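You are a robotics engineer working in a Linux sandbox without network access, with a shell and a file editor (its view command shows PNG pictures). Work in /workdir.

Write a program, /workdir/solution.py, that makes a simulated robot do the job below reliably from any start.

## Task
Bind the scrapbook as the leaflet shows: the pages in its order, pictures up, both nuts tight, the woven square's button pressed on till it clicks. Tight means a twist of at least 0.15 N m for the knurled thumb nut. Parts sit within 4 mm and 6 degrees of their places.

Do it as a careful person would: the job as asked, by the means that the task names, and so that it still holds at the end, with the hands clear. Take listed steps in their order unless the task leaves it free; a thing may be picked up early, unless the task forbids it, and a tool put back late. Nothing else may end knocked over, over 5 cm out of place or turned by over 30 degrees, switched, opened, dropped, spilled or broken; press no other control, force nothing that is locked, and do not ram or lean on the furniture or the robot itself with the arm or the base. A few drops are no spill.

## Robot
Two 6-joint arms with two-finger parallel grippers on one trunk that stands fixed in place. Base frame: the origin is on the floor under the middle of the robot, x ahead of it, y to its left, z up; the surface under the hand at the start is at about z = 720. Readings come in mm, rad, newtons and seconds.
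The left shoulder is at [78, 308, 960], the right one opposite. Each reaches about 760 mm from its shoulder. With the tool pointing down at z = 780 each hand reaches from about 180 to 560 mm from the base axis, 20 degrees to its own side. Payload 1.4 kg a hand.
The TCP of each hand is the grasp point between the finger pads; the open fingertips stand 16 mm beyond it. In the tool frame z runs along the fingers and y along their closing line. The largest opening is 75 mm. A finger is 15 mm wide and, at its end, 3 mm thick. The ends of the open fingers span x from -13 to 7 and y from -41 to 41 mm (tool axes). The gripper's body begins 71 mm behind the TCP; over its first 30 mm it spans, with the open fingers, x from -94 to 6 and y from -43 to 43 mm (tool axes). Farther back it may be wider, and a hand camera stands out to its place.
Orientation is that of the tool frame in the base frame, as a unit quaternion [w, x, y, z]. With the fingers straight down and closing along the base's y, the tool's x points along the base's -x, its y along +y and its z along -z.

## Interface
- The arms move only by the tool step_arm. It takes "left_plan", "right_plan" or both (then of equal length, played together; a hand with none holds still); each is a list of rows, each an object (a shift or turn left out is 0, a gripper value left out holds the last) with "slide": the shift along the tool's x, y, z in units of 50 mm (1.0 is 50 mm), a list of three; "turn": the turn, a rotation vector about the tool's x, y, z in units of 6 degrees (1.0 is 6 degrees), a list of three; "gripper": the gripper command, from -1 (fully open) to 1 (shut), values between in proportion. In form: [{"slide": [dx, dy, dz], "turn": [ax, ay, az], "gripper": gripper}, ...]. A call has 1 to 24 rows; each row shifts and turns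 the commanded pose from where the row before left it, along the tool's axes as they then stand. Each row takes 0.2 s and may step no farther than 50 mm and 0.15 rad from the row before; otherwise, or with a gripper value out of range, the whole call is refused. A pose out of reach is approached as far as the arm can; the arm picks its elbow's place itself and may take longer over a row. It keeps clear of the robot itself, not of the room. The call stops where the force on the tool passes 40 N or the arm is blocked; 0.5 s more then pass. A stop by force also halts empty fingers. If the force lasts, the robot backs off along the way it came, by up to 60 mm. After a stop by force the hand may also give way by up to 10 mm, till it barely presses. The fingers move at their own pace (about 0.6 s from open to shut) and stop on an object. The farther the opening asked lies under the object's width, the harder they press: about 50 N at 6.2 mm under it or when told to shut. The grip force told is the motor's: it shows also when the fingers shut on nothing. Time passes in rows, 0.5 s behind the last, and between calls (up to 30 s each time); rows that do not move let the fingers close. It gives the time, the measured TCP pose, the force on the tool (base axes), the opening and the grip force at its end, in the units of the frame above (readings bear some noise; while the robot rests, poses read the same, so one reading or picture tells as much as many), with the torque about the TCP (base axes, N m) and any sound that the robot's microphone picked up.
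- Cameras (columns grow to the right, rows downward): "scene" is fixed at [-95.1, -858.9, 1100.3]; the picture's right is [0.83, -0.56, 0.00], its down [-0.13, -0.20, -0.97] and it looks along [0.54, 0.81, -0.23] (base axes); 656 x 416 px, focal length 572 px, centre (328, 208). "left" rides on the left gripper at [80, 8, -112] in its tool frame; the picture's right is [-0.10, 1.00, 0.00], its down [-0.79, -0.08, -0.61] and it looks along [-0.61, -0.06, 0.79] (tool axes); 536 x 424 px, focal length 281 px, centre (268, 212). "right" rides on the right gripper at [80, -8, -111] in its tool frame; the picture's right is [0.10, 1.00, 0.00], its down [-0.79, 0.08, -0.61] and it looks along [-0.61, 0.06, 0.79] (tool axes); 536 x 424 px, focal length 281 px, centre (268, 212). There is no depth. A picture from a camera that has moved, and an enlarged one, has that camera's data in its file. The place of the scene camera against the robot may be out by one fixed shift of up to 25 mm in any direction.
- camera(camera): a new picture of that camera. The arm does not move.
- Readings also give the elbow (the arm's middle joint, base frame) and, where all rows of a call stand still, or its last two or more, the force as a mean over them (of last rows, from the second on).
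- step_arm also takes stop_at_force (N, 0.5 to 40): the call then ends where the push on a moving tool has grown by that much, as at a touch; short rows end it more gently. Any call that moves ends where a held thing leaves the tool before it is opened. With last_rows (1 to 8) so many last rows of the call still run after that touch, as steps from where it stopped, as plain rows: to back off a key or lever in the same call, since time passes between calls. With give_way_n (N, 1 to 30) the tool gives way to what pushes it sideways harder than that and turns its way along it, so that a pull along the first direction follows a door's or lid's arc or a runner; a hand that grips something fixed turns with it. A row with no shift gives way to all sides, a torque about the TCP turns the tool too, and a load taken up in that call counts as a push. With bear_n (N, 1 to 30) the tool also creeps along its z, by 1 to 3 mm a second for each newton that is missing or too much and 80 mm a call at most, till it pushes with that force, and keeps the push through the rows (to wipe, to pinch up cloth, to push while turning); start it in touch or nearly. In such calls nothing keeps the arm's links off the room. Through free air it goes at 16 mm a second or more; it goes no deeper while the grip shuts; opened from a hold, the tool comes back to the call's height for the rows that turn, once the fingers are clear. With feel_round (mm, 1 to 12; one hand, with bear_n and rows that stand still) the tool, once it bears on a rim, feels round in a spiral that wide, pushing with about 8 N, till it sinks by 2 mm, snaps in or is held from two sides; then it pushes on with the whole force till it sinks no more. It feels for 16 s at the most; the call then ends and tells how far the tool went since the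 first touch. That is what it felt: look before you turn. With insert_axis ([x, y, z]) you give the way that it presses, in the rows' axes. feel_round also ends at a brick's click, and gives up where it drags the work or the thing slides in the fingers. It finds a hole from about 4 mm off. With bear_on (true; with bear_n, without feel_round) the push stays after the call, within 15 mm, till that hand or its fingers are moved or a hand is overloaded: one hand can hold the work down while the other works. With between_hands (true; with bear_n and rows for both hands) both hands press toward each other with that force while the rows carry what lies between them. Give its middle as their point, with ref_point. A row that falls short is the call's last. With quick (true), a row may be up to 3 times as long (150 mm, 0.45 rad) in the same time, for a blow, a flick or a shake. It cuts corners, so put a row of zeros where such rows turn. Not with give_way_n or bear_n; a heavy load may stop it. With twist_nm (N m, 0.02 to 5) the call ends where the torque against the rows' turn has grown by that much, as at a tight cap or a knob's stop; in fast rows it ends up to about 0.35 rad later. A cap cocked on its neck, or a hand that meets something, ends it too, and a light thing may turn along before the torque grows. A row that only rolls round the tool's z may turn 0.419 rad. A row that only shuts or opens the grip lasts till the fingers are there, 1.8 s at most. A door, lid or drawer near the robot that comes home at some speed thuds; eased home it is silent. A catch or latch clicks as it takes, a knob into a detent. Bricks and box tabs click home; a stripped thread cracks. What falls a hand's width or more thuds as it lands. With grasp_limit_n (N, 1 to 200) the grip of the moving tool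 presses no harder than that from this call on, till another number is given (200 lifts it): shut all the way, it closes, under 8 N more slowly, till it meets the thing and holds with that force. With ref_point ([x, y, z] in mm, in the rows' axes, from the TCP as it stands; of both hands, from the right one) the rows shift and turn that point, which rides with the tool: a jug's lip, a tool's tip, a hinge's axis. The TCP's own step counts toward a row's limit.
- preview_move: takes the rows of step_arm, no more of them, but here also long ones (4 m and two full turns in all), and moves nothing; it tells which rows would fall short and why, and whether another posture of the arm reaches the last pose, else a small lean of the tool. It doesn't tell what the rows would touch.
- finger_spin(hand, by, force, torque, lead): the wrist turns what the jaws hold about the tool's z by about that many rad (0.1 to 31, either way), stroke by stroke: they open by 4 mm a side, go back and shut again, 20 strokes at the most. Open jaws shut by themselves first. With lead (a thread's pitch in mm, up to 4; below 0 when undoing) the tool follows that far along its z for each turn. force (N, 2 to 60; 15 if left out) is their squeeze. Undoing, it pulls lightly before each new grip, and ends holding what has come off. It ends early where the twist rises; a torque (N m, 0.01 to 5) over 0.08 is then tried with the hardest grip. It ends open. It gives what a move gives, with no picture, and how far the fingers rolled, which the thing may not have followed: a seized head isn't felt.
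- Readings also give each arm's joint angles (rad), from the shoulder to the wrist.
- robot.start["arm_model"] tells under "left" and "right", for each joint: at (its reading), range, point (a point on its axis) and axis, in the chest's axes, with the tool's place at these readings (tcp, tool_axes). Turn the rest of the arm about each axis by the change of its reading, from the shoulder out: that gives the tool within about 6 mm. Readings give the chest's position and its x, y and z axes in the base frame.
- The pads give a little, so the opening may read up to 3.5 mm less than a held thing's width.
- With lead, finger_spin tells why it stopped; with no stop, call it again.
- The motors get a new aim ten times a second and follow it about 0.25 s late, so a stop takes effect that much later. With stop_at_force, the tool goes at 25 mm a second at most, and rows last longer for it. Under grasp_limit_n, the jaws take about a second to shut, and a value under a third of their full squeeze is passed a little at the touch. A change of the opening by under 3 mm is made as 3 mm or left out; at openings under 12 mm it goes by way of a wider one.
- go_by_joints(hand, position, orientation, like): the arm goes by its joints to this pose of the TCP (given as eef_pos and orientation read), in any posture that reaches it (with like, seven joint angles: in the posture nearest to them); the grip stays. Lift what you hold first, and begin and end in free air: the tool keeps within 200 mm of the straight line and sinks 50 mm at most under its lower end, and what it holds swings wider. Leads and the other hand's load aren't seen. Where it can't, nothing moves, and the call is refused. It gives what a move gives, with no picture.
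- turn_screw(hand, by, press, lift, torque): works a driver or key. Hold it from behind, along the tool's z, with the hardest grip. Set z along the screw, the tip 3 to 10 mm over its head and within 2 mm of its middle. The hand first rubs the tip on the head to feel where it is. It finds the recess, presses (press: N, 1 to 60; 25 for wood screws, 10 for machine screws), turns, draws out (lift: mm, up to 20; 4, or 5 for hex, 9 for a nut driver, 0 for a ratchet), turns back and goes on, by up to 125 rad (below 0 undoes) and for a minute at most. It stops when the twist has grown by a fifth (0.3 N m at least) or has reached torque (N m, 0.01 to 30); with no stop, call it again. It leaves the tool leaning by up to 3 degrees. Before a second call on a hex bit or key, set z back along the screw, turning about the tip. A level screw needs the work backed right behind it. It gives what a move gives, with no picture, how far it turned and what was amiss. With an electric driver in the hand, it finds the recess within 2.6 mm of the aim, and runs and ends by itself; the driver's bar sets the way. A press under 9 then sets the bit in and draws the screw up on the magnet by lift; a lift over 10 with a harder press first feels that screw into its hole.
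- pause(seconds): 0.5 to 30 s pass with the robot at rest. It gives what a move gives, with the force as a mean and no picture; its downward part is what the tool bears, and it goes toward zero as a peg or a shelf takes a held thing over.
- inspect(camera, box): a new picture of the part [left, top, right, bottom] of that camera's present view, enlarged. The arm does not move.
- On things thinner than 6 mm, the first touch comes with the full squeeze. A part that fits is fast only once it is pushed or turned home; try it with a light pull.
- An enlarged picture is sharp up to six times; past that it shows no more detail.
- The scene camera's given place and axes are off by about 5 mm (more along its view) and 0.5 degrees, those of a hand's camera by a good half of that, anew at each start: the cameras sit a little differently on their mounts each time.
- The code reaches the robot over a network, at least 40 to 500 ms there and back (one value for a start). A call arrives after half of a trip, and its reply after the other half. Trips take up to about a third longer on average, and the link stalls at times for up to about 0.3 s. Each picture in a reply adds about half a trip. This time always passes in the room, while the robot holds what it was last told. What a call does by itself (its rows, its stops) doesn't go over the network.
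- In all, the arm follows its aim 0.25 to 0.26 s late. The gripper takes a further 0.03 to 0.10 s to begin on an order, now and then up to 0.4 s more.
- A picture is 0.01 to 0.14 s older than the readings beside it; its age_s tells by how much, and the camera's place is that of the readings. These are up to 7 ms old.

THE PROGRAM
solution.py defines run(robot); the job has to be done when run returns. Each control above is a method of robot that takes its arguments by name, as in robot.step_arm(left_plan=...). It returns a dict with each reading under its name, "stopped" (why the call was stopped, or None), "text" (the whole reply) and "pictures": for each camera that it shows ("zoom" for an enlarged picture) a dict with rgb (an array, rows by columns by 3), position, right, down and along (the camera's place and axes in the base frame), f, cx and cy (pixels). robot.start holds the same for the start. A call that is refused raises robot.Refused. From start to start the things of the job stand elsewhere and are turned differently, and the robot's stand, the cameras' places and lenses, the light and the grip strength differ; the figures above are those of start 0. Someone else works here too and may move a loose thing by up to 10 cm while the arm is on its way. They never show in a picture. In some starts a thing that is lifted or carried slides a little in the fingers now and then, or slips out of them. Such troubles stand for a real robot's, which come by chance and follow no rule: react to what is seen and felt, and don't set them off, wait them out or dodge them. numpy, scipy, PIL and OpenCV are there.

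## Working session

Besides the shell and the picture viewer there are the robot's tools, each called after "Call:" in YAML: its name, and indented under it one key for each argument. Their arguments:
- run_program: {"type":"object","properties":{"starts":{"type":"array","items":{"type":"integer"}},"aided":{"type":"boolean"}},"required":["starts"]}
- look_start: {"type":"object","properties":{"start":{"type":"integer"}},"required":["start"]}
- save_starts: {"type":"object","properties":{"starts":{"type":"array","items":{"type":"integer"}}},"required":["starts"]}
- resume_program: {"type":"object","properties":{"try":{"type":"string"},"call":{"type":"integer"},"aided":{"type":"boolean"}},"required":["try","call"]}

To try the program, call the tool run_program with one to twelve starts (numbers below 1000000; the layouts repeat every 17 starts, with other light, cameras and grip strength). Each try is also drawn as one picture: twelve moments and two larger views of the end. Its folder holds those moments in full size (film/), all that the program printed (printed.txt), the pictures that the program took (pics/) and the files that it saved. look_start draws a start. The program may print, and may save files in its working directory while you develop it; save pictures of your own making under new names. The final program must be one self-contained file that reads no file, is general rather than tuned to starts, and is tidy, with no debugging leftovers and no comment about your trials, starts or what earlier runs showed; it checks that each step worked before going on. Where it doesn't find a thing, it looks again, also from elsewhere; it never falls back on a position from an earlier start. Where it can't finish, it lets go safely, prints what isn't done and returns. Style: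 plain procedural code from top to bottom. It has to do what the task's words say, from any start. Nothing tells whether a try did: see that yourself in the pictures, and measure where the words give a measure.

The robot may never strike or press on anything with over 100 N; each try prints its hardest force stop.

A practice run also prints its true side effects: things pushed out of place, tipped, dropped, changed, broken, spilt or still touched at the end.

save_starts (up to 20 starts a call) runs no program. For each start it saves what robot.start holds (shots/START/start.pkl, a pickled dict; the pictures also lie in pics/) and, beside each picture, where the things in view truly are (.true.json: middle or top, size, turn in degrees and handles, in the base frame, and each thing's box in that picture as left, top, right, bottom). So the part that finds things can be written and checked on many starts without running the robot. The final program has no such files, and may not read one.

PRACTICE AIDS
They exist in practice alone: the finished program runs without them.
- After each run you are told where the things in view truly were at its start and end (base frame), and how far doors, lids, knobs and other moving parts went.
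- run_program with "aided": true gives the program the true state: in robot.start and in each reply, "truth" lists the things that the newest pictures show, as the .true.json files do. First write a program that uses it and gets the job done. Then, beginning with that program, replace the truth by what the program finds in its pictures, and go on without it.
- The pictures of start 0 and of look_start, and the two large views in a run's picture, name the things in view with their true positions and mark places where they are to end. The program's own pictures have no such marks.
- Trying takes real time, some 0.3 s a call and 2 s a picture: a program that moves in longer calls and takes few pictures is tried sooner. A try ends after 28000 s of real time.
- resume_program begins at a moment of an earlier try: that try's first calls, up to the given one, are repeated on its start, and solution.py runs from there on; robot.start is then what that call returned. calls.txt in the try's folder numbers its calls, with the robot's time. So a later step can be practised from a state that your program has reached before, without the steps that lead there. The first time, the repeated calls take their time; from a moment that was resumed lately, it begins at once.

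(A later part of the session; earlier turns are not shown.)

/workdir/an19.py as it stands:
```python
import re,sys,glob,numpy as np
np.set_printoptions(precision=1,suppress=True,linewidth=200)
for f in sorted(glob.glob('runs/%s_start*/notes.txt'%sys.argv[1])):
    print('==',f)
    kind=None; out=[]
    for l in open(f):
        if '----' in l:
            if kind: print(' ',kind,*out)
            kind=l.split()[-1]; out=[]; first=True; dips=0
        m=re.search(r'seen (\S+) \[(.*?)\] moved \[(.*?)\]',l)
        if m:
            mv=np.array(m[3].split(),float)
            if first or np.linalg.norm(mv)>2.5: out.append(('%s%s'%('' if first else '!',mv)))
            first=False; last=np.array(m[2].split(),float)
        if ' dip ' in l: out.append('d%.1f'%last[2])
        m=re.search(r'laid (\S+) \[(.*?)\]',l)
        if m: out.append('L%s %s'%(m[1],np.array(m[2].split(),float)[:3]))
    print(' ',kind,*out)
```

Call:
run_program:
  starts: [126,127,128,131,132,119,121,123,124,129,133,135]

```text
start 126: the program ran to its end; ended at 2334 s after 1165 calls; force stops 0; side effects: none; picture: runs/034_start126/film.png
truly, at the start (base frame, mm): red scrapbook page middle [516.0, -258.0, 797.0], turned 180.0 degrees; spine spacer middle [485.0, 270.0, 735.0], turned -91.0 degrees; orange scrapbook page middle [348.0, -258.0, 797.0], turned 180.0 degrees; spine spacer middle [485.0, 226.0, 735.0], turned -90.0 degrees; yellow scrapbook page middle [432.0, -258.0, 797.0], turned 180.0 degrees; spine spacer middle [485.0, 182.0, 735.0], turned -89.0 degrees; green scrapbook page middle [474.0, -258.0, 797.0], turned -180.0 degrees; spine spacer middle [485.0, 138.0, 735.0], turned -91.0 degrees; purple scrapbook page middle [390.0, -258.0,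 797.0], turned -180.0 degrees; spine spacer middle [485.0, 94.0, 735.0], turned -90.0 degrees; scrapbook front cover middle [555.0, -258.0, 792.0], turned 180.0 degrees; woven square middle [365.0, 253.0, 737.0], turned -84.0 degrees; wooden button middle [408.0, 137.0, 725.0], turned 164.0 degrees; knurled thumb nut middle [488.0, -179.0, 726.0], turned -108.0 degrees; knurled thumb nut middle [393.0, -144.0, 726.0], turned -172.0 degrees; yellow bead middle [330.0, -513.0, 727.0], turned 0.0 degrees
truly, at the end (base frame, mm): red scrapbook page middle [446.0, -43.0, 742.0], turned -90.0 degrees; orange scrapbook page middle [446.0, -42.0, 747.0], turned -90.0 degrees; spine spacer middle [445.0, 18.0, 743.0], turned -90.0 degrees; yellow scrapbook page middle [445.0, -42.0, 752.0], turned -91.0 degrees; spine spacer middle [444.0, 19.0, 748.0], turned -91.0 degrees; green scrapbook page middle [444.0, -42.0, 757.0], turned -92.0 degrees; spine spacer middle [446.0, 19.0, 757.0], turned -91.0 degrees; purple scrapbook page middle [445.0, -42.0, 762.0], turned -91.0 degrees; spine spacer middle [446.0, 19.0, 753.0], turned -91.0 degrees; scrapbook front cover middle [446.0, -33.0, 771.0], turned -89.0 degrees; woven square middle [446.0, -47.0, 769.0], turned -89.0 degrees; wooden button middle [447.0, -47.0, 776.0], turned 124.0 degrees; knurled thumb nut middle [473.0, 19.0, 773.0], turned 112.0 degrees; knurled thumb nut middle [417.0, 20.0, 773.0], turned 62.0 degrees; yellow bead middle [330.0, -463.0, 727.0], turned 0.0 degrees; yellow bead middle [330.0, -513.0, 727.0], turned 0.0 degrees
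Nut 1 is tight: 0.29 N m.
Nut 2 is tight: 0.27 N m.
The scrapbook is bound.
t 2334 calls 1165

start 127: the program ran to its end; ended at 958 s after 571 calls; force stops 0; side effects: none; picture: runs/034_start127/film.png
truly, at the start (base frame, mm): red scrapbook page middle [516.0, -308.0, 797.0], turned 180.0 degrees; spine spacer middle [485.0, 220.0, 735.0], turned -91.0 degrees; orange scrapbook page middle [348.0, -308.0, 797.0], turned 180.0 degrees; spine spacer middle [485.0, 176.0, 735.0], turned -90.0 degrees; yellow scrapbook page middle [432.0, -308.0, 797.0], turned 180.0 degrees; spine spacer middle [485.0, 132.0, 735.0], turned -89.0 degrees; green scrapbook page middle [474.0, -308.0, 797.0], turned -180.0 degrees; spine spacer middle [485.0, 88.0, 735.0], turned -91.0 degrees; purple scrapbook page middle [390.0, -308.0, 797.0], turned -180.0 degrees; spine spacer middle [485.0, 44.0, 735.0], turned -90.0 degrees; scrapbook front cover middle [555.0, -308.0, 792.0], turned 180.0 degrees; woven square middle [370.0, 197.0, 737.0], turned -86.0 degrees; wooden button middle [299.0, 124.0, 725.0], turned -170.0 degrees; knurled thumb nut middle [463.0, 259.0, 726.0], turned 29.0 degrees; knurled thumb nut middle [307.0, -38.0, 726.0], turned -162.0 degrees; yellow bead middle [330.0, -563.0, 727.0], turned 0.0 degrees
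truly, at the end (base frame, mm): red scrapbook page middle [444.0, -91.0, 742.0], turned -91.0 degrees; spine spacer middle [445.0, -31.0, 762.0], turned -91.0 degrees; orange scrapbook page middle [445.0, -91.0, 747.0], turned -89.0 degrees; yellow scrapbook page middle [446.0, -92.0, 751.0], turned -90.0 degrees; green scrapbook page middle [446.0, -91.0, 756.0], turned -90.0 degrees; purple scrapbook page middle [446.0, -92.0, 761.0], turned -89.0 degrees; scrapbook front cover middle [444.0, -82.0, 770.0], turned -90.0 degrees; woven square middle [370.0, 197.0, 737.0], turned -86.0 degrees; wooden button middle [299.0, 124.0, 725.0], turned -170.0 degrees; knurled thumb nut middle [463.0, 259.0, 726.0], turned 29.0 degrees; knurled thumb nut middle [307.0, -38.0, 726.0], turned -162.0 degrees; yellow bead middle [330.0, -513.0, 727.0], turned 0.0 degrees; rose calyx middle [405.0, -455.0, 725.0], turned -90.0 degrees; yellow bead middle [330.0, -563.0, 727.0], turned 0.0 degrees; short stem middle [490.0, -448.0, 771.0], turned -90.0 degrees; large petal cup middle [405.0, -543.0, 733.0], turned -90.0 degrees
Not done: cover, nut, nut, square, button.
t 958 calls 571

start 128: the program ran to its end; ended at 3284 s after 1591 calls; force stops 0; side effects: none; picture: runs/034_start128/film.png
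truly, at the start (base frame, mm): red scrapbook page middle [516.0, -208.0, 797.0], turned 180.0 degrees; spine spacer middle [485.0, 320.0, 735.0], turned -91.0 degrees; orange scrapbook page middle [348.0, -208.0, 797.0], turned 180.0 degrees; spine spacer middle [485.0, 276.0, 735.0], turned -90.0 degrees; yellow scrapbook page middle [432.0, -208.0, 797.0], turned 180.0 degrees; spine spacer middle [485.0, 232.0, 735.0], turned -89.0 degrees; green scrapbook page middle [474.0, -208.0, 797.0], turned -180.0 degrees; spine spacer middle [485.0, 188.0, 735.0], turned -91.0 degrees; purple scrapbook page middle [390.0, -208.0, 797.0], turned -180.0 degrees; spine spacer middle [485.0, 144.0, 735.0], turned -90.0 degrees; scrapbook front cover middle [555.0, -208.0, 792.0], turned 180.0 degrees; woven square middle [370.0, 297.0, 737.0], turned -86.0 degrees; wooden button middle [401.0, 170.0, 725.0], turned -99.0 degrees; knurled thumb nut middle [374.0, 363.0, 726.0], turned 160.0 degrees; knurled thumb nut middle [326.0, 57.0, 726.0], turned -138.0 degrees; scrapbook back cover middle [445.0, 17.0, 756.0], turned -90.0 degrees
truly, at the end (base frame, mm): red scrapbook page middle [446.0, 9.0, 742.0], turned -89.0 degrees; orange scrapbook page middle [446.0, 9.0, 747.0], turned -90.0 degrees; spine spacer middle [445.0, 69.0, 748.0], turned -91.0 degrees; yellow scrapbook page middle [446.0, 9.0, 752.0], turned -90.0 degrees; spine spacer middle [445.0, 69.0, 743.0], turned -91.0 degrees; green scrapbook page middle [444.0, 9.0, 757.0], turned -91.0 degrees; spine spacer middle [445.0, 69.0, 753.0], turned -91.0 degrees; purple scrapbook page middle [447.0, 8.0, 762.0], turned -89.0 degrees; spine spacer middle [446.0, 69.0, 757.0], turned -89.0 degrees;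 scrapbook front cover middle [446.0, 18.0, 771.0], turned -90.0 degrees; woven square middle [335.0, -33.0, 721.0], turned -89.0 degrees; wooden button middle [401.0, 170.0, 725.0], turned -99.0 degrees; knurled thumb nut middle [473.0, 70.0, 773.0], turned 102.0 degrees; knurled thumb nut middle [417.0, 70.0, 773.0], turned -155.0 degrees; yellow bead middle [330.0, -413.0, 727.0], turned 0.0 degrees; yellow bead middle [330.0, -463.0, 727.0], turned 0.0 degrees
Nut 1 is tight: 0.28 N m.
Nut 2 is tight: 0.29 N m.
Not done: square, button.
t 3284 calls 1591

start 131: the program ran to its end; ended at 3090 s after 1605 calls; force stops 0; side effects: none; picture: runs/034_start131/film.png
truly, at the start (base frame, mm): red scrapbook page middle [566.0, -208.0, 797.0], turned 180.0 degrees; spine spacer middle [535.0, 320.0, 735.0], turned -91.0 degrees; orange scrapbook page middle [398.0, -208.0, 797.0], turned 180.0 degrees; spine spacer middle [535.0, 276.0, 735.0], turned -90.0 degrees; yellow scrapbook page middle [482.0, -208.0, 797.0], turned 180.0 degrees; spine spacer middle [535.0, 232.0, 735.0], turned -89.0 degrees; green scrapbook page middle [524.0, -208.0, 797.0], turned -180.0 degrees; spine spacer middle [535.0, 188.0, 735.0], turned -91.0 degrees; purple scrapbook page middle [440.0, -208.0, 797.0], turned -180.0 degrees; spine spacer middle [535.0, 144.0, 735.0], turned -90.0 degrees; scrapbook front cover middle [605.0, -208.0, 792.0], turned 180.0 degrees; woven square middle [416.0, 297.0, 737.0], turned -94.0 degrees; wooden button middle [450.0, 189.0, 725.0], turned 65.0 degrees; knurled thumb nut middle [344.0, 124.0, 726.0], turned 32.0 degrees; knurled thumb nut middle [351.0, -96.0, 726.0], turned 84.0 degrees; yellow bead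 middle [380.0, -513.0, 727.0], turned 0.0 degrees
truly, at the end (base frame, mm): red scrapbook page middle [496.0, 9.0, 742.0], turned -90.0 degrees; orange scrapbook page middle [496.0, 9.0, 747.0], turned -90.0 degrees; spine spacer middle [496.0, 69.0, 743.0], turned -91.0 degrees; yellow scrapbook page middle [496.0, 9.0, 752.0], turned -90.0 degrees; spine spacer middle [495.0, 69.0, 748.0], turned -91.0 degrees; green scrapbook page middle [496.0, 8.0, 757.0], turned -90.0 degrees; spine spacer middle [495.0, 69.0, 757.0], turned -91.0 degrees; purple scrapbook page middle [495.0, 8.0, 762.0], turned -91.0 degrees; spine spacer middle [495.0, 69.0, 753.0], turned -90.0 degrees; scrapbook front cover middle [495.0, 17.0, 771.0], turned -91.0 degrees; woven square middle [383.0, -31.0, 721.0], turned -92.0 degrees; wooden button middle [450.0, 189.0, 725.0], turned 65.0 degrees; knurled thumb nut middle [523.0, 69.0, 773.0], turned -35.0 degrees; knurled thumb nut middle [467.0, 70.0, 773.0], turned -29.0 degrees; yellow bead middle [380.0, -413.0, 727.0], turned 0.0 degrees; yellow bead middle [380.0, -463.0, 727.0], turned 0.0 degrees
Nut 1 is tight: 0.28 N m.
Nut 2 is tight: 0.28 N m.
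Not done: square, button.
t 3090 calls 1605

start 132: the program ran to its end; ended at 1512 s after 848 calls; force stops 0; side effects: none; picture: runs/034_start132/film.png
truly, at the start (base frame, mm): red scrapbook page middle [516.0, -208.0, 797.0], turned 180.0 degrees; spine spacer middle [485.0, 320.0, 735.0], turned -91.0 degrees; orange scrapbook page middle [348.0, -208.0, 797.0], turned 180.0 degrees; spine spacer middle [485.0, 276.0, 735.0], turned -90.0 degrees; yellow scrapbook page middle [432.0, -208.0, 797.0], turned 180.0 degrees; spine spacer middle [485.0, 232.0, 735.0], turned -89.0 degrees; green scrapbook page middle [474.0, -208.0, 797.0], turned -180.0 degrees; spine spacer middle [485.0, 188.0, 735.0], turned -91.0 degrees; purple scrapbook page middle [390.0, -208.0, 797.0], turned -180.0 degrees; spine spacer middle [485.0, 144.0, 735.0], turned -90.0 degrees; scrapbook front cover middle [555.0, -208.0, 792.0], turned 180.0 degrees; woven square middle [374.0, 302.0, 737.0], turned -91.0 degrees; wooden button middle [351.0, 89.0, 725.0], turned 10.0 degrees; knurled thumb nut middle [528.0, -54.0, 726.0], turned 145.0 degrees; knurled thumb nut middle [319.0, 22.0, 726.0], turned -27.0 degrees; long stem middle [490.0, -498.0, 791.0], turned -90.0 degrees
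truly, at the end (base frame, mm): red scrapbook page middle [446.0, 9.0, 742.0], turned -90.0 degrees; orange scrapbook page middle [446.0, 9.0, 747.0], turned -90.0 degrees; yellow scrapbook page middle [445.0, 9.0, 752.0], turned -90.0 degrees; green scrapbook page middle [445.0, 8.0, 757.0], turned -91.0 degrees; purple scrapbook page middle [446.0, 9.0, 762.0], turned -90.0 degrees; scrapbook front cover middle [445.0, 17.0, 771.0], turned -91.0 degrees; woven square middle [374.0, 302.0, 737.0], turned -91.0 degrees; wooden button middle [351.0, 89.0, 725.0], turned 10.0 degrees; knurled thumb nut middle [469.0, 66.0, 779.0], turned -69.0 degrees; knurled thumb nut middle [417.0, 70.0, 773.0], turned -123.0 degrees; yellow bead middle [330.0, -413.0, 727.0], turned 0.0 degrees; yellow bead middle [330.0, -463.0, 727.0], turned 0.0 degrees; yellow bead middle [330.0, -513.0, 727.0], turned 0.0 degrees; large petal cup middle [405.0, -443.0, 733.0], turned -90.0 degrees; rose calyx middle [405.0, -355.0, 725.0], turned -90.0 degrees; short stem middle [490.0, -398.0, 770.0], turned -90.0 degrees
Nut 1 is tight: 0.28 N m.
Not done: nut, square, button.
t 1512 calls 848

start 119: the program ran to its end; ended at 2040 s after 1077 calls; force stops 0; side effects: none; picture: runs/034_start119/film.png
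truly, at the start (base frame, mm): red scrapbook page middle [466.0, -358.0, 797.0], turned 180.0 degrees; spine spacer middle [435.0, 170.0, 735.0], turned -91.0 degrees; orange scrapbook page middle [298.0, -358.0, 797.0], turned 180.0 degrees; spine spacer middle [435.0, 126.0, 735.0], turned -90.0 degrees; yellow scrapbook page middle [382.0, -358.0, 797.0], turned 180.0 degrees; spine spacer middle [435.0, 82.0, 735.0], turned -89.0 degrees; green scrapbook page middle [424.0, -358.0, 797.0], turned -180.0 degrees; spine spacer middle [435.0, 38.0, 735.0], turned -91.0 degrees; purple scrapbook page middle [340.0, -358.0, 797.0], turned -180.0 degrees; spine spacer middle [435.0, -6.0, 735.0], turned -90.0 degrees; scrapbook front cover middle [505.0, -358.0, 792.0], turned 180.0 degrees; woven square middle [320.0, 147.0, 737.0], turned -86.0 degrees; wooden button middle [560.0, 172.0, 725.0], turned -17.0 degrees; knurled thumb nut middle [311.0, -205.0, 726.0], turned 41.0 degrees; knurled thumb nut middle [476.0, -212.0, 726.0], turned -25.0 degrees; scrapbook back cover middle [395.0, -133.0, 756.0], turned -90.0 degrees
truly, at the end (base frame, mm): red scrapbook page middle [396.0, -142.0, 742.0], turned -90.0 degrees; orange scrapbook page middle [395.0, -141.0, 747.0], turned -90.0 degrees; yellow scrapbook page middle [395.0, -142.0, 752.0], turned -91.0 degrees; green scrapbook page middle [395.0, -141.0, 757.0], turned -90.0 degrees; purple scrapbook page middle [396.0, -142.0, 762.0], turned -89.0 degrees; scrapbook front cover middle [395.0, -133.0, 771.0], turned -91.0 degrees; woven square middle [395.0, -147.0, 769.0], turned -90.0 degrees; wooden button middle [395.0, -146.0, 776.0], turned -76.0 degrees; knurled thumb nut middle [367.0,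 -80.0, 773.0], turned -135.0 degrees; knurled thumb nut middle [423.0, -81.0, 773.0], turned -74.0 degrees; short stem middle [440.0, -498.0, 771.0], turned -90.0 degrees; rose calyx middle [355.0, -505.0, 725.0], turned -90.0 degrees; short stem middle [440.0, -548.0, 770.0], turned -90.0 degrees; yellow bead middle [280.0, -563.0, 727.0], turned 0.0 degrees; large petal cup middle [355.0, -593.0, 733.0], turned -90.0 degrees; short stem middle [440.0, -598.0, 770.0], turned -90.0 degrees
Nut 1 is tight: 0.29 N m.
Nut 2 is tight: 0.27 N m.
The scrapbook is bound.
t 2040 calls 1077

start 121: the program ran to its end; ended at 2263 s after 1293 calls; force stops 0; side effects: none; picture: runs/034_start121/film.png
truly, at the start (base frame, mm): red scrapbook page middle [566.0, -258.0, 797.0], turned 180.0 degrees; spine spacer middle [535.0, 270.0, 735.0], turned -91.0 degrees; orange scrapbook page middle [398.0, -258.0, 797.0], turned 180.0 degrees; spine spacer middle [535.0, 226.0, 735.0], turned -90.0 degrees; yellow scrapbook page middle [482.0, -258.0, 797.0], turned 180.0 degrees; spine spacer middle [535.0, 182.0, 735.0], turned -89.0 degrees; green scrapbook page middle [524.0, -258.0, 797.0], turned -180.0 degrees; spine spacer middle [535.0, 138.0, 735.0], turned -91.0 degrees; purple scrapbook page middle [440.0, -258.0, 797.0], turned -180.0 degrees; spine spacer middle [535.0, 94.0, 735.0], turned -90.0 degrees; scrapbook front cover middle [605.0, -258.0, 792.0], turned 180.0 degrees; woven square middle [414.0, 240.0, 737.0], turned -88.0 degrees; wooden button middle [572.0, 0.0, 725.0], turned 11.0 degrees; knurled thumb nut middle [598.0, -125.0, 726.0], turned -134.0 degrees; knurled thumb nut middle [701.0, 245.0, 726.0], turned -42.0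 degrees; yellow bead middle [380.0, -463.0, 727.0], turned 0.0 degrees
truly, at the end (base frame, mm): red scrapbook page middle [495.0, -41.0, 742.0], turned -90.0 degrees; spine spacer middle [495.0, 20.0, 762.0], turned -89.0 degrees; orange scrapbook page middle [495.0, -42.0, 747.0], turned -89.0 degrees; spine spacer middle [496.0, 19.0, 743.0], turned -92.0 degrees; yellow scrapbook page middle [495.0, -41.0, 752.0], turned -90.0 degrees; spine spacer middle [494.0, 19.0, 748.0], turned -89.0 degrees; green scrapbook page middle [495.0, -41.0, 757.0], turned -90.0 degrees; spine spacer middle [495.0, 19.0, 757.0], turned -89.0 degrees; purple scrapbook page middle [496.0, -42.0, 762.0], turned -89.0 degrees; spine spacer middle [495.0, 19.0, 753.0], turned -90.0 degrees; scrapbook front cover middle [497.0, -33.0, 771.0], turned -89.0 degrees; woven square middle [497.0, -47.0, 769.0], turned -89.0 degrees; wooden button middle [497.0, -47.0, 776.0], turned 1.0 degrees; knurled thumb nut middle [467.0, 20.0, 773.0], turned 158.0 degrees; knurled thumb nut middle [523.0, 20.0, 773.0], turned -75.0 degrees; yellow bead middle [380.0, -463.0, 727.0], turned 0.0 degrees
Nut 1 is tight: 0.29 N m.
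Nut 2 is tight: 0.29 N m.
The scrapbook is bound.
t 2263 calls 1293

start 123: the program ran to its end; ended at 2325 s after 1130 calls; force stops 0; side effects: none; picture: runs/034_start123/film.png
truly, at the start (base frame, mm): red scrapbook page middle [516.0, -308.0, 797.0], turned 180.0 degrees; spine spacer middle [485.0, 220.0, 735.0], turned -91.0 degrees; orange scrapbook page middle [348.0, -308.0, 797.0], turned 180.0 degrees; spine spacer middle [485.0, 176.0, 735.0], turned -90.0 degrees; yellow scrapbook page middle [432.0, -308.0, 797.0], turned 180.0 degrees; spine spacer middle [485.0, 132.0, 735.0], turned -89.0 degrees; green scrapbook page middle [474.0, -308.0, 797.0], turned -180.0 degrees; spine spacer middle [485.0, 88.0, 735.0], turned -91.0 degrees; purple scrapbook page middle [390.0, -308.0, 797.0], turned -180.0 degrees; spine spacer middle [485.0, 44.0, 735.0], turned -90.0 degrees; scrapbook front cover middle [555.0, -308.0, 792.0], turned 180.0 degrees; woven square middle [374.0, 195.0, 737.0], turned -78.0 degrees; wooden button middle [352.0, 118.0, 725.0], turned -148.0 degrees; knurled thumb nut middle [291.0, 234.0, 726.0], turned 166.0 degrees; knurled thumb nut middle [351.0, -10.0, 726.0], turned -17.0 degrees; yellow bead middle [330.0, -513.0, 727.0], turned 0.0 degrees
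truly, at the end (base frame, mm): red scrapbook page middle [446.0, -91.0, 742.0], turned -90.0 degrees; orange scrapbook page middle [446.0, -93.0, 747.0], turned -90.0 degrees; spine spacer middle [445.0, -32.0, 748.0], turned -90.0 degrees; yellow scrapbook page middle [446.0, -92.0, 752.0], turned -89.0 degrees; green scrapbook page middle [445.0, -91.0, 757.0], turned -90.0 degrees; purple scrapbook page middle [446.0, -91.0, 762.0], turned -90.0 degrees; scrapbook front cover middle [445.0, -83.0, 771.0], turned -90.0 degrees; woven square middle [445.0, -97.0, 769.0], turned -89.0 degrees; wooden button middle [445.0, -97.0, 776.0], turned 172.0 degrees; knurled thumb nut middle [473.0, -30.0, 773.0], turned -177.0 degrees; knurled thumb nut middle [417.0, -31.0, 773.0], turned -48.0 degrees; yellow bead middle [330.0, -513.0, 727.0], turned 0.0 degrees; rose calyx middle [405.0, -455.0, 725.0], turned -90.0 degrees; short stem middle [490.0, -448.0, 771.0], turned -90.0 degrees; yellow bead middle [330.0, -563.0, 727.0], turned 0.0 degrees; short stem middle [490.0, -498.0, 770.0], turned -90.0 degrees
Nut 1 is tight: 0.29 N m.
Nut 2 is tight: 0.28 N m.
The scrapbook is bound.
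t 2325 calls 1130

start 124: the program ran to its end; ended at 1848 s after 1000 calls; force stops 0; side effects: none; picture: runs/034_start124/film.png
truly, at the start (base frame, mm): red scrapbook page middle [516.0, -158.0, 797.0], turned 180.0 degrees; spine spacer middle [485.0, 370.0, 735.0], turned -91.0 degrees; orange scrapbook page middle [348.0, -158.0, 797.0], turned 180.0 degrees; spine spacer middle [485.0, 326.0, 735.0], turned -90.0 degrees; yellow scrapbook page middle [432.0, -158.0, 797.0], turned 180.0 degrees; spine spacer middle [485.0, 282.0, 735.0], turned -89.0 degrees; green scrapbook page middle [474.0, -158.0, 797.0], turned -180.0 degrees; spine spacer middle [485.0, 238.0, 735.0], turned -91.0 degrees; purple scrapbook page middle [390.0, -158.0, 797.0], turned -180.0 degrees; spine spacer middle [485.0, 194.0, 735.0], turned -90.0 degrees; scrapbook front cover middle [555.0, -158.0, 792.0], turned 180.0 degrees; woven square middle [365.0, 346.0, 737.0], turned -83.0 degrees; wooden button middle [374.0, 256.0, 725.0], turned 109.0 degrees; knurled thumb nut middle [550.0, 20.0, 726.0], turned 8.0 degrees; knurled thumb nut middle [364.0, 67.0, 726.0], turned 7.0 degrees; long stem middle [490.0, -448.0, 791.0], turned -90.0 degrees
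truly, at the end (base frame, mm): red scrapbook page middle [446.0, 59.0, 742.0], turned -90.0 degrees; orange scrapbook page middle [445.0, 58.0, 747.0], turned -91.0 degrees; spine spacer middle [445.0, 119.0, 748.0], turned -90.0 degrees; yellow scrapbook page middle [446.0, 59.0, 752.0], turned -90.0 degrees; spine spacer middle [446.0, 119.0, 753.0], turned -90.0 degrees; green scrapbook page middle [444.0, 58.0, 757.0], turned -92.0 degrees; spine spacer middle [446.0, 119.0, 757.0], turned -91.0 degrees; purple scrapbook page middle [446.0, 59.0, 762.0], turned -90.0 degrees; spine spacer middle [446.0, 119.0, 743.0], turned -91.0 degrees; scrapbook front cover middle [445.0, 67.0, 771.0], turned -91.0 degrees; woven square middle [337.0, 14.0, 721.0], turned -90.0 degrees; wooden button middle [374.0, 256.0, 725.0], turned 109.0 degrees; knurled thumb nut middle [417.0, 120.0, 773.0], turned -7.0 degrees; knurled thumb nut middle [473.0, 119.0, 773.0], turned 88.0 degrees; yellow bead middle [330.0, -413.0, 727.0], turned 0.0 degrees; yellow bead middle [330.0, -363.0, 727.0], turned 0.0 degrees
Nut 1 is tight: 0.27 N m.
Nut 2 is tight: 0.28 N m.
Not done: square, button.
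t 1848 calls 1000

start 129: the program ran to its end; ended at 2490 s after 1206 calls; force stops 0; side effects: none; picture: runs/034_start129/film.png
truly, at the start (base frame, mm): red scrapbook page middle [516.0, -308.0, 797.0], turned 180.0 degrees; spine spacer middle [485.0, 220.0, 735.0], turned -91.0 degrees; orange scrapbook page middle [348.0, -308.0, 797.0], turned 180.0 degrees; spine spacer middle [485.0, 176.0, 735.0], turned -90.0 degrees; yellow scrapbook page middle [432.0, -308.0, 797.0], turned 180.0 degrees; spine spacer middle [485.0, 132.0, 735.0], turned -89.0 degrees; green scrapbook page middle [474.0, -308.0, 797.0], turned -180.0 degrees; spine spacer middle [485.0, 88.0, 735.0], turned -91.0 degrees; purple scrapbook page middle [390.0, -308.0, 797.0], turned -180.0 degrees; spine spacer middle [485.0, 44.0, 735.0], turned -90.0 degrees; scrapbook front cover middle [555.0, -308.0, 792.0], turned 180.0 degrees; woven square middle [378.0, 195.0, 737.0], turned -87.0 degrees; wooden button middle [530.0, -9.0, 725.0], turned 140.0 degrees; knurled thumb nut middle [647.0, 225.0, 726.0], turned -25.0 degrees; knurled thumb nut middle [380.0, -203.0, 726.0], turned 127.0 degrees; scrapbook back cover middle [445.0, -83.0, 756.0], turned -90.0 degrees
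truly, at the end (base frame, mm): red scrapbook page middle [446.0, -91.0, 742.0], turned -90.0 degrees; spine spacer middle [445.0, -31.0, 762.0], turned -90.0 degrees; orange scrapbook page middle [445.0, -92.0, 747.0], turned -90.0 degrees; spine spacer middle [444.0, -30.0, 743.0], turned -90.0 degrees; yellow scrapbook page middle [445.0, -92.0, 752.0], turned -90.0 degrees; spine spacer middle [444.0, -31.0, 753.0], turned -89.0 degrees; green scrapbook page middle [445.0, -91.0, 757.0], turned -90.0 degrees; spine spacer middle [444.0, -31.0, 757.0], turned -90.0 degrees; purple scrapbook page middle [445.0, -91.0, 762.0], turned -90.0 degrees; spine spacer middle [444.0, -32.0, 748.0], turned -90.0 degrees; scrapbook front cover middle [448.0, -83.0, 771.0], turned -88.0 degrees; woven square middle [448.0, -96.0, 769.0], turned -88.0 degrees; wooden button middle [530.0, -9.0, 725.0], turned 140.0 degrees; knurled thumb nut middle [473.0, -31.0, 773.0], turned -23.0 degrees; knurled thumb nut middle [417.0, -30.0, 773.0], turned 108.0 degrees; yellow bead middle [330.0, -513.0, 727.0], turned 0.0 degrees
Nut 1 is tight: 0.28 N m.
Nut 2 is tight: 0.28 N m.
Not done: button.
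t 2490 calls 1206

start 133: the program ran to its end; ended at 1618 s after 884 calls; force stops 0; side effects: none; picture: runs/034_start133/film.png
truly, at the start (base frame, mm): red scrapbook page middle [516.0, -308.0, 797.0], turned 180.0 degrees; spine spacer middle [485.0, 220.0, 735.0], turned -91.0 degrees; orange scrapbook page middle [348.0, -308.0, 797.0], turned 180.0 degrees; spine spacer middle [485.0, 176.0, 735.0], turned -90.0 degrees; yellow scrapbook page middle [432.0, -308.0, 797.0], turned 180.0 degrees; spine spacer middle [485.0, 132.0, 735.0], turned -89.0 degrees; green scrapbook page middle [474.0, -308.0, 797.0], turned -180.0 degrees; spine spacer middle [485.0, 88.0, 735.0], turned -91.0 degrees; purple scrapbook page middle [390.0, -308.0, 797.0], turned -180.0 degrees; spine spacer middle [485.0, 44.0, 735.0], turned -90.0 degrees; scrapbook front cover middle [555.0, -308.0, 792.0], turned 180.0 degrees; woven square middle [370.0, 197.0, 737.0], turned -86.0 degrees; wooden button middle [601.0, 152.0, 725.0], turned 43.0 degrees; knurled thumb nut middle [326.0, 269.0, 726.0], turned 77.0 degrees; scrapbook back cover middle [445.0, -83.0, 756.0], turned -90.0 degrees; short stem middle [490.0, -448.0, 770.0], turned -90.0 degrees
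truly, at the end (base frame, mm): red scrapbook page middle [446.0, -92.0, 742.0], turned -90.0 degrees; orange scrapbook page middle [446.0, -91.0, 747.0], turned -90.0 degrees; yellow scrapbook page middle [445.0, -91.0, 752.0], turned -90.0 degrees; green scrapbook page middle [445.0, -92.0, 757.0], turned -90.0 degrees; purple scrapbook page middle [446.0, -91.0, 762.0], turned -90.0 degrees; scrapbook front cover middle [445.0, -82.0, 771.0], turned -91.0 degrees; woven square middle [370.0, 197.0, 737.0], turned -86.0 degrees; wooden button middle [601.0, 152.0, 725.0], turned 43.0 degrees; knurled thumb nut middle [763.0, 229.0, 726.0], turned 65.0 degrees; knurled thumb nut middle [417.0, -30.0, 773.0], turned 77.0 degrees; yellow bead middle [330.0, -513.0, 727.0], turned 0.0 degrees; rose calyx middle [405.0, -455.0, 725.0], turned -90.0 degrees; short stem middle [490.0, -448.0, 770.0], turned -90.0 degrees; short stem middle [490.0, -498.0, 770.0], turned -90.0 degrees; yellow bead middle [330.0, -563.0, 727.0], turned 0.0 degrees; large petal cup middle [405.0, -543.0, 733.0], turned -90.0 degrees
Nut 1 is tight: 0.28 N m.
Not done: nut, square, button.
t 1618 calls 884

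start 135: the program ran to its end; ended at 2130 s after 1152 calls; force stops 0; side effects: none; picture: runs/034_start135/film.png
truly, at the start (base frame, mm): red scrapbook page middle [566.0, -308.0, 797.0], turned 180.0 degrees; spine spacer middle [535.0, 220.0, 735.0], turned -91.0 degrees; orange scrapbook page middle [398.0, -308.0, 797.0], turned 180.0 degrees; spine spacer middle [535.0, 176.0, 735.0], turned -90.0 degrees; yellow scrapbook page middle [482.0, -308.0, 797.0], turned 180.0 degrees; spine spacer middle [535.0, 132.0, 735.0], turned -89.0 degrees; green scrapbook page middle [524.0, -308.0, 797.0], turned -180.0 degrees; spine spacer middle [535.0, 88.0, 735.0], turned -91.0 degrees; purple scrapbook page middle [440.0, -308.0, 797.0], turned -180.0 degrees; spine spacer middle [535.0, 44.0, 735.0], turned -90.0 degrees; scrapbook front cover middle [605.0, -308.0, 792.0], turned 180.0 degrees; woven square middle [421.0, 204.0, 737.0], turned -85.0 degrees; wooden button middle [374.0, 70.0, 725.0], turned -138.0 degrees; knurled thumb nut middle [384.0, -134.0, 726.0], turned -119.0 degrees; knurled thumb nut middle [572.0, -48.0, 726.0], turned 68.0 degrees; yellow bead middle [380.0, -563.0, 727.0], turned 0.0 degrees
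truly, at the end (base frame, mm): red scrapbook page middle [496.0, -92.0, 742.0], turned -90.0 degrees; orange scrapbook page middle [496.0, -91.0, 747.0], turned -90.0 degrees; spine spacer middle [494.0, -31.0, 743.0], turned -90.0 degrees; yellow scrapbook page middle [495.0, -92.0, 752.0], turned -90.0 degrees; spine spacer middle [494.0, -31.0, 753.0], turned -90.0 degrees; green scrapbook page middle [496.0, -92.0, 757.0], turned -90.0 degrees; purple scrapbook page middle [495.0, -92.0, 762.0], turned -90.0 degrees; spine spacer middle [494.0, -31.0, 748.0], turned -91.0 degrees; scrapbook front cover middle [496.0, -82.0, 771.0], turned -90.0 degrees; woven square middle [495.0, -96.0, 769.0], turned -90.0 degrees; wooden button middle [496.0, -96.0, 776.0], turned -158.0 degrees; knurled thumb nut middle [467.0, -30.0, 773.0], turned -158.0 degrees; knurled thumb nut middle [523.0, -31.0, 773.0], turned 9.0 degrees; yellow bead middle [380.0, -513.0, 727.0], turned 0.0 degrees; yellow bead middle [380.0, -563.0, 727.0], turned 0.0 degrees; rose calyx middle [455.0, -455.0, 725.0], turned -90.0 degrees
Nut 1 is tight: 0.27 N m.
Nut 2 is tight: 0.27 N m.
The scrapbook is bound.
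t 2130 calls 1152
```

```bash
cd /workdir; cp -r src src_bak_034; python3 an19.py 034 | cut -c1-200 | grep -vE "^  (red|orange|yellow|green|purple|spacer) [^!]{0,75}$"
```

```text
== runs/034_start119/notes.txt
  spacer [0.8 1.5 0.2] d37.6 d30.2 ![-1.8 -2.  -0.1] L0.75 [-0.5 -0.9 -0.8]
  yellow [ 5.  -4.   0.5] ![-0.9  2.4 -0.3] d28.9 L0.83 [ 0.9 -0.1 -1.1]
  cover [ 0.5 -2.1 -0.1] d38.5 d30.2 L0.84 [-0.8  0.6 -1.3]
  nut [ 2.  -0.2  1.6] d34.2
  nut [-0.5  0.1 -1.2] d33.3
  square [ 0.8 -0.6  1.1] d39.0 d33.1
  button
  button [-0.2 -0.4 -0.4] ![-2.4  1.4 -1.4] d31.6
== runs/034_start121/notes.txt
  spacer [-2.3  1.6 -2.9] ![1.4 1.5 1.4] d28.6 L0.48 [-1.7  1.1  1.3] L0.59 [ 0.6 -0.3 -0.8]
  cover [ 1.4 -2.  -0.6] d37.9 d31.3 L0.83 [ 0.4 -0.7 -1.9]
  nut [-0.3 -1.5  1.1] d39.2 d40.6 d34.9
  nut [ 0.5 -0.1  0.7] d34.0
  square [-3.5 -1.3 -1.3] d36.5 d36.2 d32.1
  button [ 0.6 -1.4  0.3] d32.7
== runs/034_start123/notes.txt
  red [ 3.1 -0.4 -0.4] ![ 0.3  2.6 -1.1] d37.5 d29.9 L0.92 [ 0.1  0.7 -0.1]
  spacer [ 1.6  1.  -1.1] d29.6 ![2.7 1.2 1.1] L0.88 [-0.8  0.1 -0.8]
  cover [-0.8  1.4  0.4] d30.9 L0.82 [-0.9 -0.1 -1. ]
  nut [-0.7  1.2 -0.9] ![ 2.  -0.9  2. ] d39.9 d34.0
  nut [-0.8  5.5 -1.1] d39.1 d39.2 d39.4 d39.7 d38.7 d39.3 d39.3 d39.3 d39.3 d39.1 d33.9
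  square [-1.2 -0.1 -0.5] d32.1
  button [-1.8  0.7 -0.9] d32.8
== runs/034_start124/notes.txt
  cover [ 0.2 -1.5  0.2] d30.1 L0.82 [-1.3 -0.6 -1.2]
  nut [ 0.9 -0.8  1. ] d40.1 d38.8 d40.0 d39.0 d34.1
  nut [-0.9 -2.3 -0.9] d38.1 d31.6
  square
  square
  square
  square
  square
== runs/034_start126/notes.txt
  spacer [ 0.6  1.2 -0.2] ![1.6 1.5 2.2] d37.1 d27.3 L0.90 [-0.1 -0.4 -1.5]
  cover [0.2 0.2 2.9] d30.3 L0.81 [-0.2 -0.7 -0.6]
  nut [-0.1  0.4  1.3] d34.7
  nut [-1.1 -1.8 -0.6] d39.9 d39.9 d34.3
  square [-0.  -0.   0.5] d38.2 d32.7
  button [ 0.3 -0.5 -0.3] d36.3 d37.2
== runs/034_start127/notes.txt
  cover [ 1.2 -1.6  1.8] d30.5 L0.71 [-0.5 -0.4  1.9] L0.85 [-1.1 -0.6  2.2] L0.85 [-0.8 -0.6  2.2] L0.80 [-0.9  1.4  2.7] L0.82 [-1.2  0.9 -0. ]
== runs/034_start128/notes.txt
  spacer [-1.2  3.1 -0.5] d28.5 ![ 0.1 -1.6 -9.2] L0.85 [-0.8 -0.3 -0.8]
  spacer [-0.2  3.4 -0.2] ![ 0.1  2.2 -1.3] d28.5 L0.78 [-0.8 -0.1 -1.5]
  cover [ 1.  -1.3  0.4] d28.7 L0.83 [-1.   0.2 -1.6]
  nut [-0.8 -1.4  0.9] d34.1
  nut [-1.2 -0.3 -0.1] d33.3
  square [-2.6 -0.7  0.4] d35.2 d35.5 d35.8 d39.9 d39.8 d39.7 d39.7 d39.5 d39.6 d39.6 d39.7 d39.8 d39.7 d39.7 d39.7 d39.8 d39.7 d39.7 d39.7 d39.8 d39.7 d39.8 d39.6 d39.6 d39.7 d39.7 d39.8 d39.8 d39.8 
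  square [-1.8  0.5 -0.3] d39.8 d39.8 d39.9 d39.9 d39.9 d40.0 d40.0 d39.9 d39.5 d40.0 d39.9 d39.7 d39.8 d40.0 d39.9 d39.9 d39.9 d39.9 d39.9 d39.9 d39.8 d39.9 d38.2 d36.4 d39.8 d39.9 d39.9 d39.9 d39.8 
  square [ 0.3 -0.1 -1.8] d39.7 d39.9 d39.8 d39.8 d39.9 d39.9 d39.9 d40.0 d39.8 d40.0 d39.9 d39.9 d40.0 d39.9 d40.0 d39.9 d40.0 d39.9 d39.9 d39.8 d40.0 d40.2 d40.1 d40.1 d40.1 d40.1 d37.9 d40.1 d40.1 
  square [ 0.1 -0.3 -0.9] d39.6 d39.8 d39.8 d39.8 d39.8 d39.8 d39.8 d39.8 d39.8 d38.6 d39.7 d39.8 d39.8 d39.7 d39.9 d40.0 d39.9 d40.0 d39.9 d39.8 d39.9 d39.7 d39.8 d39.8 d39.7 d39.8 d39.8 d39.9 d39.8 
  square [-0.5  1.   0.2] d39.7 d39.0 d39.5 d39.5 d39.5 d39.6 d39.6 d39.6 d39.5 d39.6 d39.6 d39.6 d39.6 d39.6 d39.5 d39.6 d39.3 d39.4 d39.0 d39.4 d39.5 d39.6 d39.6 d39.5 d39.4 d39.6 d39.6 d39.6 d39.5 
== runs/034_start129/notes.txt
  spacer [-1.3  1.1 -0.9] ![2.2 1.4 1.6] d38.1 d31.6 L0.85 [-1.1  0.1 -0.6]
  purple [ 1.7 -4.9 -1.4] d37.3 d34.9 d37.1 d37.1 d37.5 d37.2 d31.8 L0.82 [ 0.4 -0.6 -0.9]
  cover [ 0.4 -0.8  0.5] d29.1 L0.75 [ 0.8  0.6 -0.1]
  nut [ 1.  -0.9  2.2] d34.4
  nut [0.4 0.1 0.9] d34.0
  square [-2.2 -0.6 -3. ] d39.0 d30.8
  button
  button
  button
  button
  button
== runs/034_start131/notes.txt
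  cover [-0.3 -0.1 -1.2] ![-1.4  1.1 -2.1] d31.4 ![ 1.2 -0.   2.5] L0.83 [-1.1 -0.7 -1.6]
  nut
  nut [-0.3 -2.8  1.7] d40.1 d33.7
  nut [-1.4 -1.4 -0.1] d39.1 d33.5
  square [-3.3 -1.1  0.4] ![ 2.  -0.1  1.7] d39.5 d38.7 d39.9 d40.0 d39.9 d40.0 d39.9 d40.1 d40.0 d40.0 d40.4 d40.6 d40.3 d41.2 d41.3 d40.4 d40.3 d41.6 d42.6 d41.7 d42.1 d43.1 d43.7 d43.5 d42.6 d43.3 
  square [-1.   0.3 -0.3] d39.8 d39.7 d39.9 d39.7 d39.8 d39.8 d39.6 d39.6 d38.7 d38.8 d39.7 d39.7 d39.7 d39.7 d39.6 d39.5 d39.5 d39.7 d39.9 d40.5 d41.0 d40.5 d40.0 d40.0 d40.4 d40.5 d40.9 d39.6 d41.8 
  square [0.9 0.6 1. ] d39.9 d39.9 d39.8 d40.0 d40.0 d40.0 d40.2 d40.0 d40.0 d39.9 d40.0 d40.0 d39.9 d39.9 d40.0 d40.1 d40.5 d40.0 d40.1 d39.8 d41.0 d41.8 d41.7 d41.7 d41.4 d42.3 d42.7 d44.7 d43.1 d44
  square [-0.8  0.6 -0.5] d39.8 d39.9 d39.8 d39.8 d39.6 d39.8 d38.3 d39.9 d40.0 d40.0 d39.9 d40.0 d39.9 d40.2 d39.9 d40.1 d40.0 d39.9 d39.7 d40.3 d40.4 d40.1 d40.2 d40.4 d40.7 d40.4 d39.9 d39.5 d40.0 
  square [ 0.2 -0.5 -0.7] d39.7 d39.8 d39.7 d39.7 d39.6 d39.6 d39.7 d39.7 d39.3 d39.5 d39.8 d39.8 d39.6 d39.6 d39.5 d39.2 d39.5 d39.4 d39.5 d39.5 d39.6 d39.7 d36.6 d39.6 d39.6 d39.5 d39.4 d39.5 d39.5 
== runs/034_start132/notes.txt
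  spacer [-0.2  2.3 -1.3] ![1.4 0.5 2.1] d37.2 d37.0 d31.3 L0.89 [-0.8  0.1 -0.5]
  purple [ 4.2 -2.7  0.8] ![-1.8  2.   0.6] d29.7 L0.83 [-0.5  0.4 -1.2]
  cover [ 1.7 -2.3  0.4] d38.1 d30.7 L0.80 [-0.8  0.5 -1.5]
  nut [-0.3 -0.8  1.4] d40.3 d34.0
  nut
  nut [ 1.6 -1.3 -0.5] d35.0
== runs/034_start133/notes.txt
  spacer [ 0.5  0.7 -0.5] ![1.8 1.  1.7] d35.3 d36.0 d36.1 d30.3 L0.86 [ 0.  -0.7 -2.2]
  cover [ 1.7 -0.6  1.1] d38.4 d37.8 d38.4 d29.2 L0.82 [-0.8 -0.5 -1.3]
  nut [-0.7  0.3  0.5] d34.4
  nut
  nut
  nut
  nut
  nut
== runs/034_start135/notes.txt
  spacer [-0.8  0.7 -0.6] d37.1 d36.7 d27.3 ![-1.8 -2.   0.5] L0.89 [-1.1 -0.4 -1.4]
  cover [-0.5 -0.4  0.3] d28.8 L0.83 [-1.   0.6 -1.4]
  nut [-0.8 -0.4  0.6] d34.5
  nut [ 0.5 -1.7 -0.7] d38.6 d38.4 d38.5 d38.9 d38.4 d38.9 d39.6 d34.1
  square [-2.6 -2.1 -0.5] d36.6 d36.9 d37.1 d32.0
  button
  button [-1.1  1.2 -0.5] d32.5
```

```bash
cd /workdir && sed -n '/---- cover/,$p' runs/034_start127/notes.txt | cut -c1-170; echo; sed -n '/---- square/,$p' runs/034_start124/notes.txt | cut -c1-170; echo; sed -n '/---- button/,$p' runs/034_start129/notes.txt | cut -c1-170 | head -40
```

```text
 739 p143 ---- cover
 745 p145 cover score 0.73 share 0.64 [ 117.41 -226.09    2.13]
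 749 p146   near 0.59 [ 120.47 -224.27    3.76   -0.39    0.17    0.07]
 756 p146   grip cover 7.1 49.8
 756 p146 lifted 7.1 0 [-3.8, -0.4, 0.6] [0. 0. 0. 0. 0. 0.]
 757 p146 lifted 7.1 0.0 [1.0, 0.1, -2.1] [ 0.25  0.3   8.91  0.   -0.    0.  ]
 758 p146 lifted 7.1 0.0 [0.3, 0.7, -2.6] [-0.09 -0.23 16.45 -0.   -0.01  0.  ]
 759 p146 lifted 7.1 0.0 [1.3, 1.1, -2.8] [-0.99  0.23 22.84 -0.04  0.3  -0.15]
 760 p146 lifted 7.1 0.0 [-2.9, 0.5, -1.9] [-1.67 -1.1  30.16  0.02  0.54 -0.25]
 791 p148 cover score 1.00 share 0.93 [   1.38 -174.61    7.34   -0.28   -0.02   -0.06]
 798 p150   near 0.88 [ 0.45 -1.15 -0.58  0.12  0.44 -0.21]
 803 p150   grip cover 6.8 50.2
 815 p152   bearings 0.69 left [-71. 228. 219.] [-1.78 -0.13 -0.83  0.28 -0.7  -0.06]
 817 p153   seen 0.87 [ 0.92 -2.16 52.43 -0.1   0.8  -0.28] moved [ 1.22 -1.55  1.8 ]
 817 p154   seen 0.87 [ 1.23 -2.26 52.27 -0.08  0.78 -0.31] moved [ 0.31 -0.09 -0.16]
 822 p155   doubt 0.72 [-0.7   0.03 30.51 -0.15  0.41  0.1 ]
 822 p156   seen 0.72 [-0.7   0.03 30.51 -0.15  0.41  0.1 ] moved [-0.    0.02 -0.52]
 822 p156   dip 0 [0 0] [0. 0. 0.] [0.8 0.9 1.7]
 823 p157   doubt 0.69 [-0.74 -0.07 28.12  0.8   0.52  0.06]
 823 p158   seen 0.69 [-0.74 -0.07 28.12  0.8   0.52  0.06] moved [-0.08  0.24  1.18]
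 825 p158   rub [-0.69 -0.45  0.84] [-2.9, -3.2, 3.0]
 826 p158   rub [-0.82 -0.45  1.07] [3.5, 0.1, 2.0]
 828 p158   rub [-0.27 -0.84  0.81] [-2.7, -1.2, 3.4]
 829 p158   rub [-0.61 -0.23  1.02] [1.4, 0.4, 3.8]
 830 p158   rub [ 0.12 -1.65  0.96] [2.7, 2.0, 1.4]
 831 p158   rub [-0.81 -0.35  0.43] [-1.9, -3.4, 3.5]
 831 p159   doubt 0.67 [-0.65 -0.1  27.82  1.4   0.82 -0.13]
 831 p160   seen 0.67 [-0.65 -0.1  27.82  1.4   0.82 -0.13] moved [0.23 0.16 1.28]
 833 p160   rub [-0.21 -0.13  1.47] [-2.9, -2.6, 3.6]
 834 p160   rub [-0.66 -0.35  1.45] [3.3, -0.3, 2.1]
 835 p160   rub [-0.12 -1.26  0.65] [-2.7, -1.1, 3.6]
 836 p160   rub [-0.74 -0.15  1.12] [-1.0, -2.8, 3.3]
 838 p160   rub [-0.55 -0.45  1.36] [2.8, 0.0, 2.4]
 839 p160   rub [-0.65 -0.36  0.95] [-2.0, -2.1, 3.0]
 839 p161   doubt 0.67 [-0.67 -0.23 28.02  1.17  0.55 -0.14]
 839 p162   seen 0.67 [-0.67 -0.23 28.02  1.17  0.55 -0.14] moved [ 0.1  -0.09  0.57]
 841 p162   rub [-0.22 -0.19  1.42] [-1.7, -3.2, 4.0]
 842 p162   rub [-0.37 -0.31  1.82] [4.0, 0.5, 2.8]
 843 p162   rub [ 0.08 -1.    1.46] [-3.2, -1.6, 4.0]
 844 p162   rub [-0.34  0.    1.45] [0.7, -0.8, 5.2]
 846 p162   rub [-0.04 -1.02  1.51] [1.8, 1.1, 3.0]
 847 p162   rub [-0.35 -0.31  1.28] [-2.4, -2.9, 3.4]
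 851 p163 laid 0.71 [-0.49 -0.42  1.9   1.44  0.51 -0.04]
 857 p165   bearings 0.54 left [-37. 146. 217.] [-2.63 -0.56 -0.54  0.27 -0.25 -0.1 ]
 857 p166 laid 0.85 [-1.11 -0.62  2.25  1.85  0.32  0.03]
 875 p166   rub [-0.05 -0.45  2.65] [-3.5, -2.4, 4.1]
 877 p166   rub [-0.59 -0.16  3.11] [3.2, 0.9, 3.7]
 878 p166   rub [ 1.1  -2.37  3.02] [-3.6, -1.9, 5.1]
 879 p166   rub [-0.24  0.07  2.91] [-3.1, -2.9, 4.3]
 880 p166   rub [ 0.45 -1.98  3.14] [1.7, 1.7, 3.5]
 881 p166   rub [-0.58 -0.17  3.11] [-3.0, -2.0, 3.6]
 894 p168   bearings 0.53 left [-37. 147. 214.] [-2.63 -0.34  0.    0.27 -0.38  0.01]
 894 p169 laid 0.85 [-0.82 -0.58  2.21  1.82  0.35 -0.05]
 912 p169   rub [-0.74 -0.96  2.87] [-3.5, -2.1, 4.8]
 913 p169   rub [-1.28 -0.47  3.59] [3.6, 0.6, 2.8]
 915 p169   rub [ 0.4  -2.17  2.68] [-4.0, -2.3, 4.8]
 916 p169   rub [-1.47 -0.15  2.94] [1.9, -0.5, 6.7]
 917 p169   rub [-1.09 -1.4   3.16] [2.7, 2.1, 4.0]
 918 p169   rub [-1.38 -0.27  2.99] [-3.4, -2.9, 3.8]
 927 p171   bearings 0.15 right [   1. -113.  228.] [-0.19 -2.58 -0.15 -0.05  0.01 -0.2 ]
 927 p172 laid 0.80 [-0.89  1.41  2.73  1.05  0.56 -0.1 ]
 940 p172   rub [-0.42 -0.13  2.8 ] [-2.1, -1.9, 4.1]
 941 p172   rub [-0.67 -0.46  3.27] [2.9, 1.0, 3.4]
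 942 p172   rub [ 0.49 -1.86  3.  ] [-2.5, -1.6, 5.1]
 943 p172   rub [-0.86 -0.14  2.93] [-1.9, -2.4, 4.6]
 944 p172   rub [ 0.46 -2.09  3.17] [2.4, 2.3, 4.1]
 946 p172   rub [-0.87 -1.   -0.11] [-0.5, 0.3, 2.6]
 954 p174   bearings 0.23 right [  -0. -114.  229.] [-0.6  -2.75 -0.41 -0.03  0.03 -0.13]
 954 p175 laid 0.82 [-1.25  0.94 -0.03 -0.65 -0.14 -0.41]
 954 p175 checkpoint 11cover call 570

1795 p235 ---- square
1800 p237 square score 0.79 share 0.91 [-88.65 278.29  -2.41   0.01  -0.03   6.47]
1800 p237 square plan 0.991 -90 left 10
1808 p239   near 0.91 [ 1.88 -2.09  0.29  0.27  0.09 -0.3 ]
1816 p239   grip square 53.8 4.1
1822 p239 ---- square
1824 p239 ---- square
1826 p239 ---- square
1829 p239 ---- square
1831 p239 checkpoint 14square call 992

2324 p262 ---- button
2331 p262 out of reach ['row 18 (row 18: the arm would meet the other arm; short by 7.0 mm and 0.035 rad)']
2352 p265 button score 0.79 share 0.83 [ 86.52  75.24 -19.49  -0.06   0.    -0.  ]
2352 p265 button plan (np.float64(0.706540027734121), 'right', np.int64(30), 20)
2366 p267   near 0.60 [ 1.64 -0.37  0.8   0.03  0.01 -0.  ]
2366 p267 ---- button
2375 p269 button score 0.65 share 0.34 [ 69.87  74.28 -18.19  -0.02   0.03   0.  ]
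2375 p270 button score 0.62 share 0.51 [ 85.02  73.53 -17.93  -0.01  -0.03   0.  ]
2380 p272 button score 0.78 share 0.83 [ 87.24  72.59 -19.1   -0.06   0.02  -0.  ]
2380 p272 button plan (np.float64(0.7174970208741507), 'right', np.int64(30), 20)
2396 p274   near 0.59 [ 1.29  1.09  0.88  0.04 -0.   -0.  ]
2396 p274 ---- button
2404 p276 button score 0.67 share 0.28 [ 67.39  75.57 -17.39  -0.01  -0.01   0.  ]
2404 p277 button score 0.67 share 0.51 [ 85.32  74.04 -18.5   -0.02  -0.02   0.  ]
2409 p279 button score 0.77 share 0.82 [ 87.32  72.68 -19.09  -0.05   0.02  -0.  ]
2409 p279 button plan (np.float64(0.7157355937581207), 'right', np.int64(30), 20)
2427 p281   near 0.59 [ 1.16  0.99  0.72  0.04  0.01 -0.  ]
2427 p281 ---- button
2435 p283 button score 0.65 share 0.49 [ 84.98  73.43 -18.12  -0.    -0.02   0.  ]
2435 p284 button score 0.63 share 0.39 [ 67.82  72.66 -14.8   -0.01   0.02  -0.  ]
2440 p286 button score 0.77 share 0.83 [ 87.59  72.78 -19.01  -0.05   0.    -0.  ]
2440 p286 button plan (np.float64(0.7120463189450161), 'right', np.int64(30), 20)
2454 p288   near 0.59 [ 0.73  0.76  0.68  0.05 -0.01 -0.  ]
2454 p288 ---- button
2463 p290 button score 0.65 share 0.51 [ 86.32  74.58 -19.27  -0.03  -0.     0.  ]
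2463 p291 button score 0.65 share 0.30 [ 67.74  75.68 -17.04  -0.02   0.    -0.  ]
2468 p293 button score 0.77 share 0.83 [ 87.56  73.17 -19.59  -0.05   0.01  -0.  ]
2468 p293 button plan (np.float64(0.7099645550520175), 'right', np.int64(30), 20)
2483 p295   near 0.59 [ 0.88  0.93  1.03  0.04  0.   -0.  ]
2483 p295 checkpoint 15button call 1205
```

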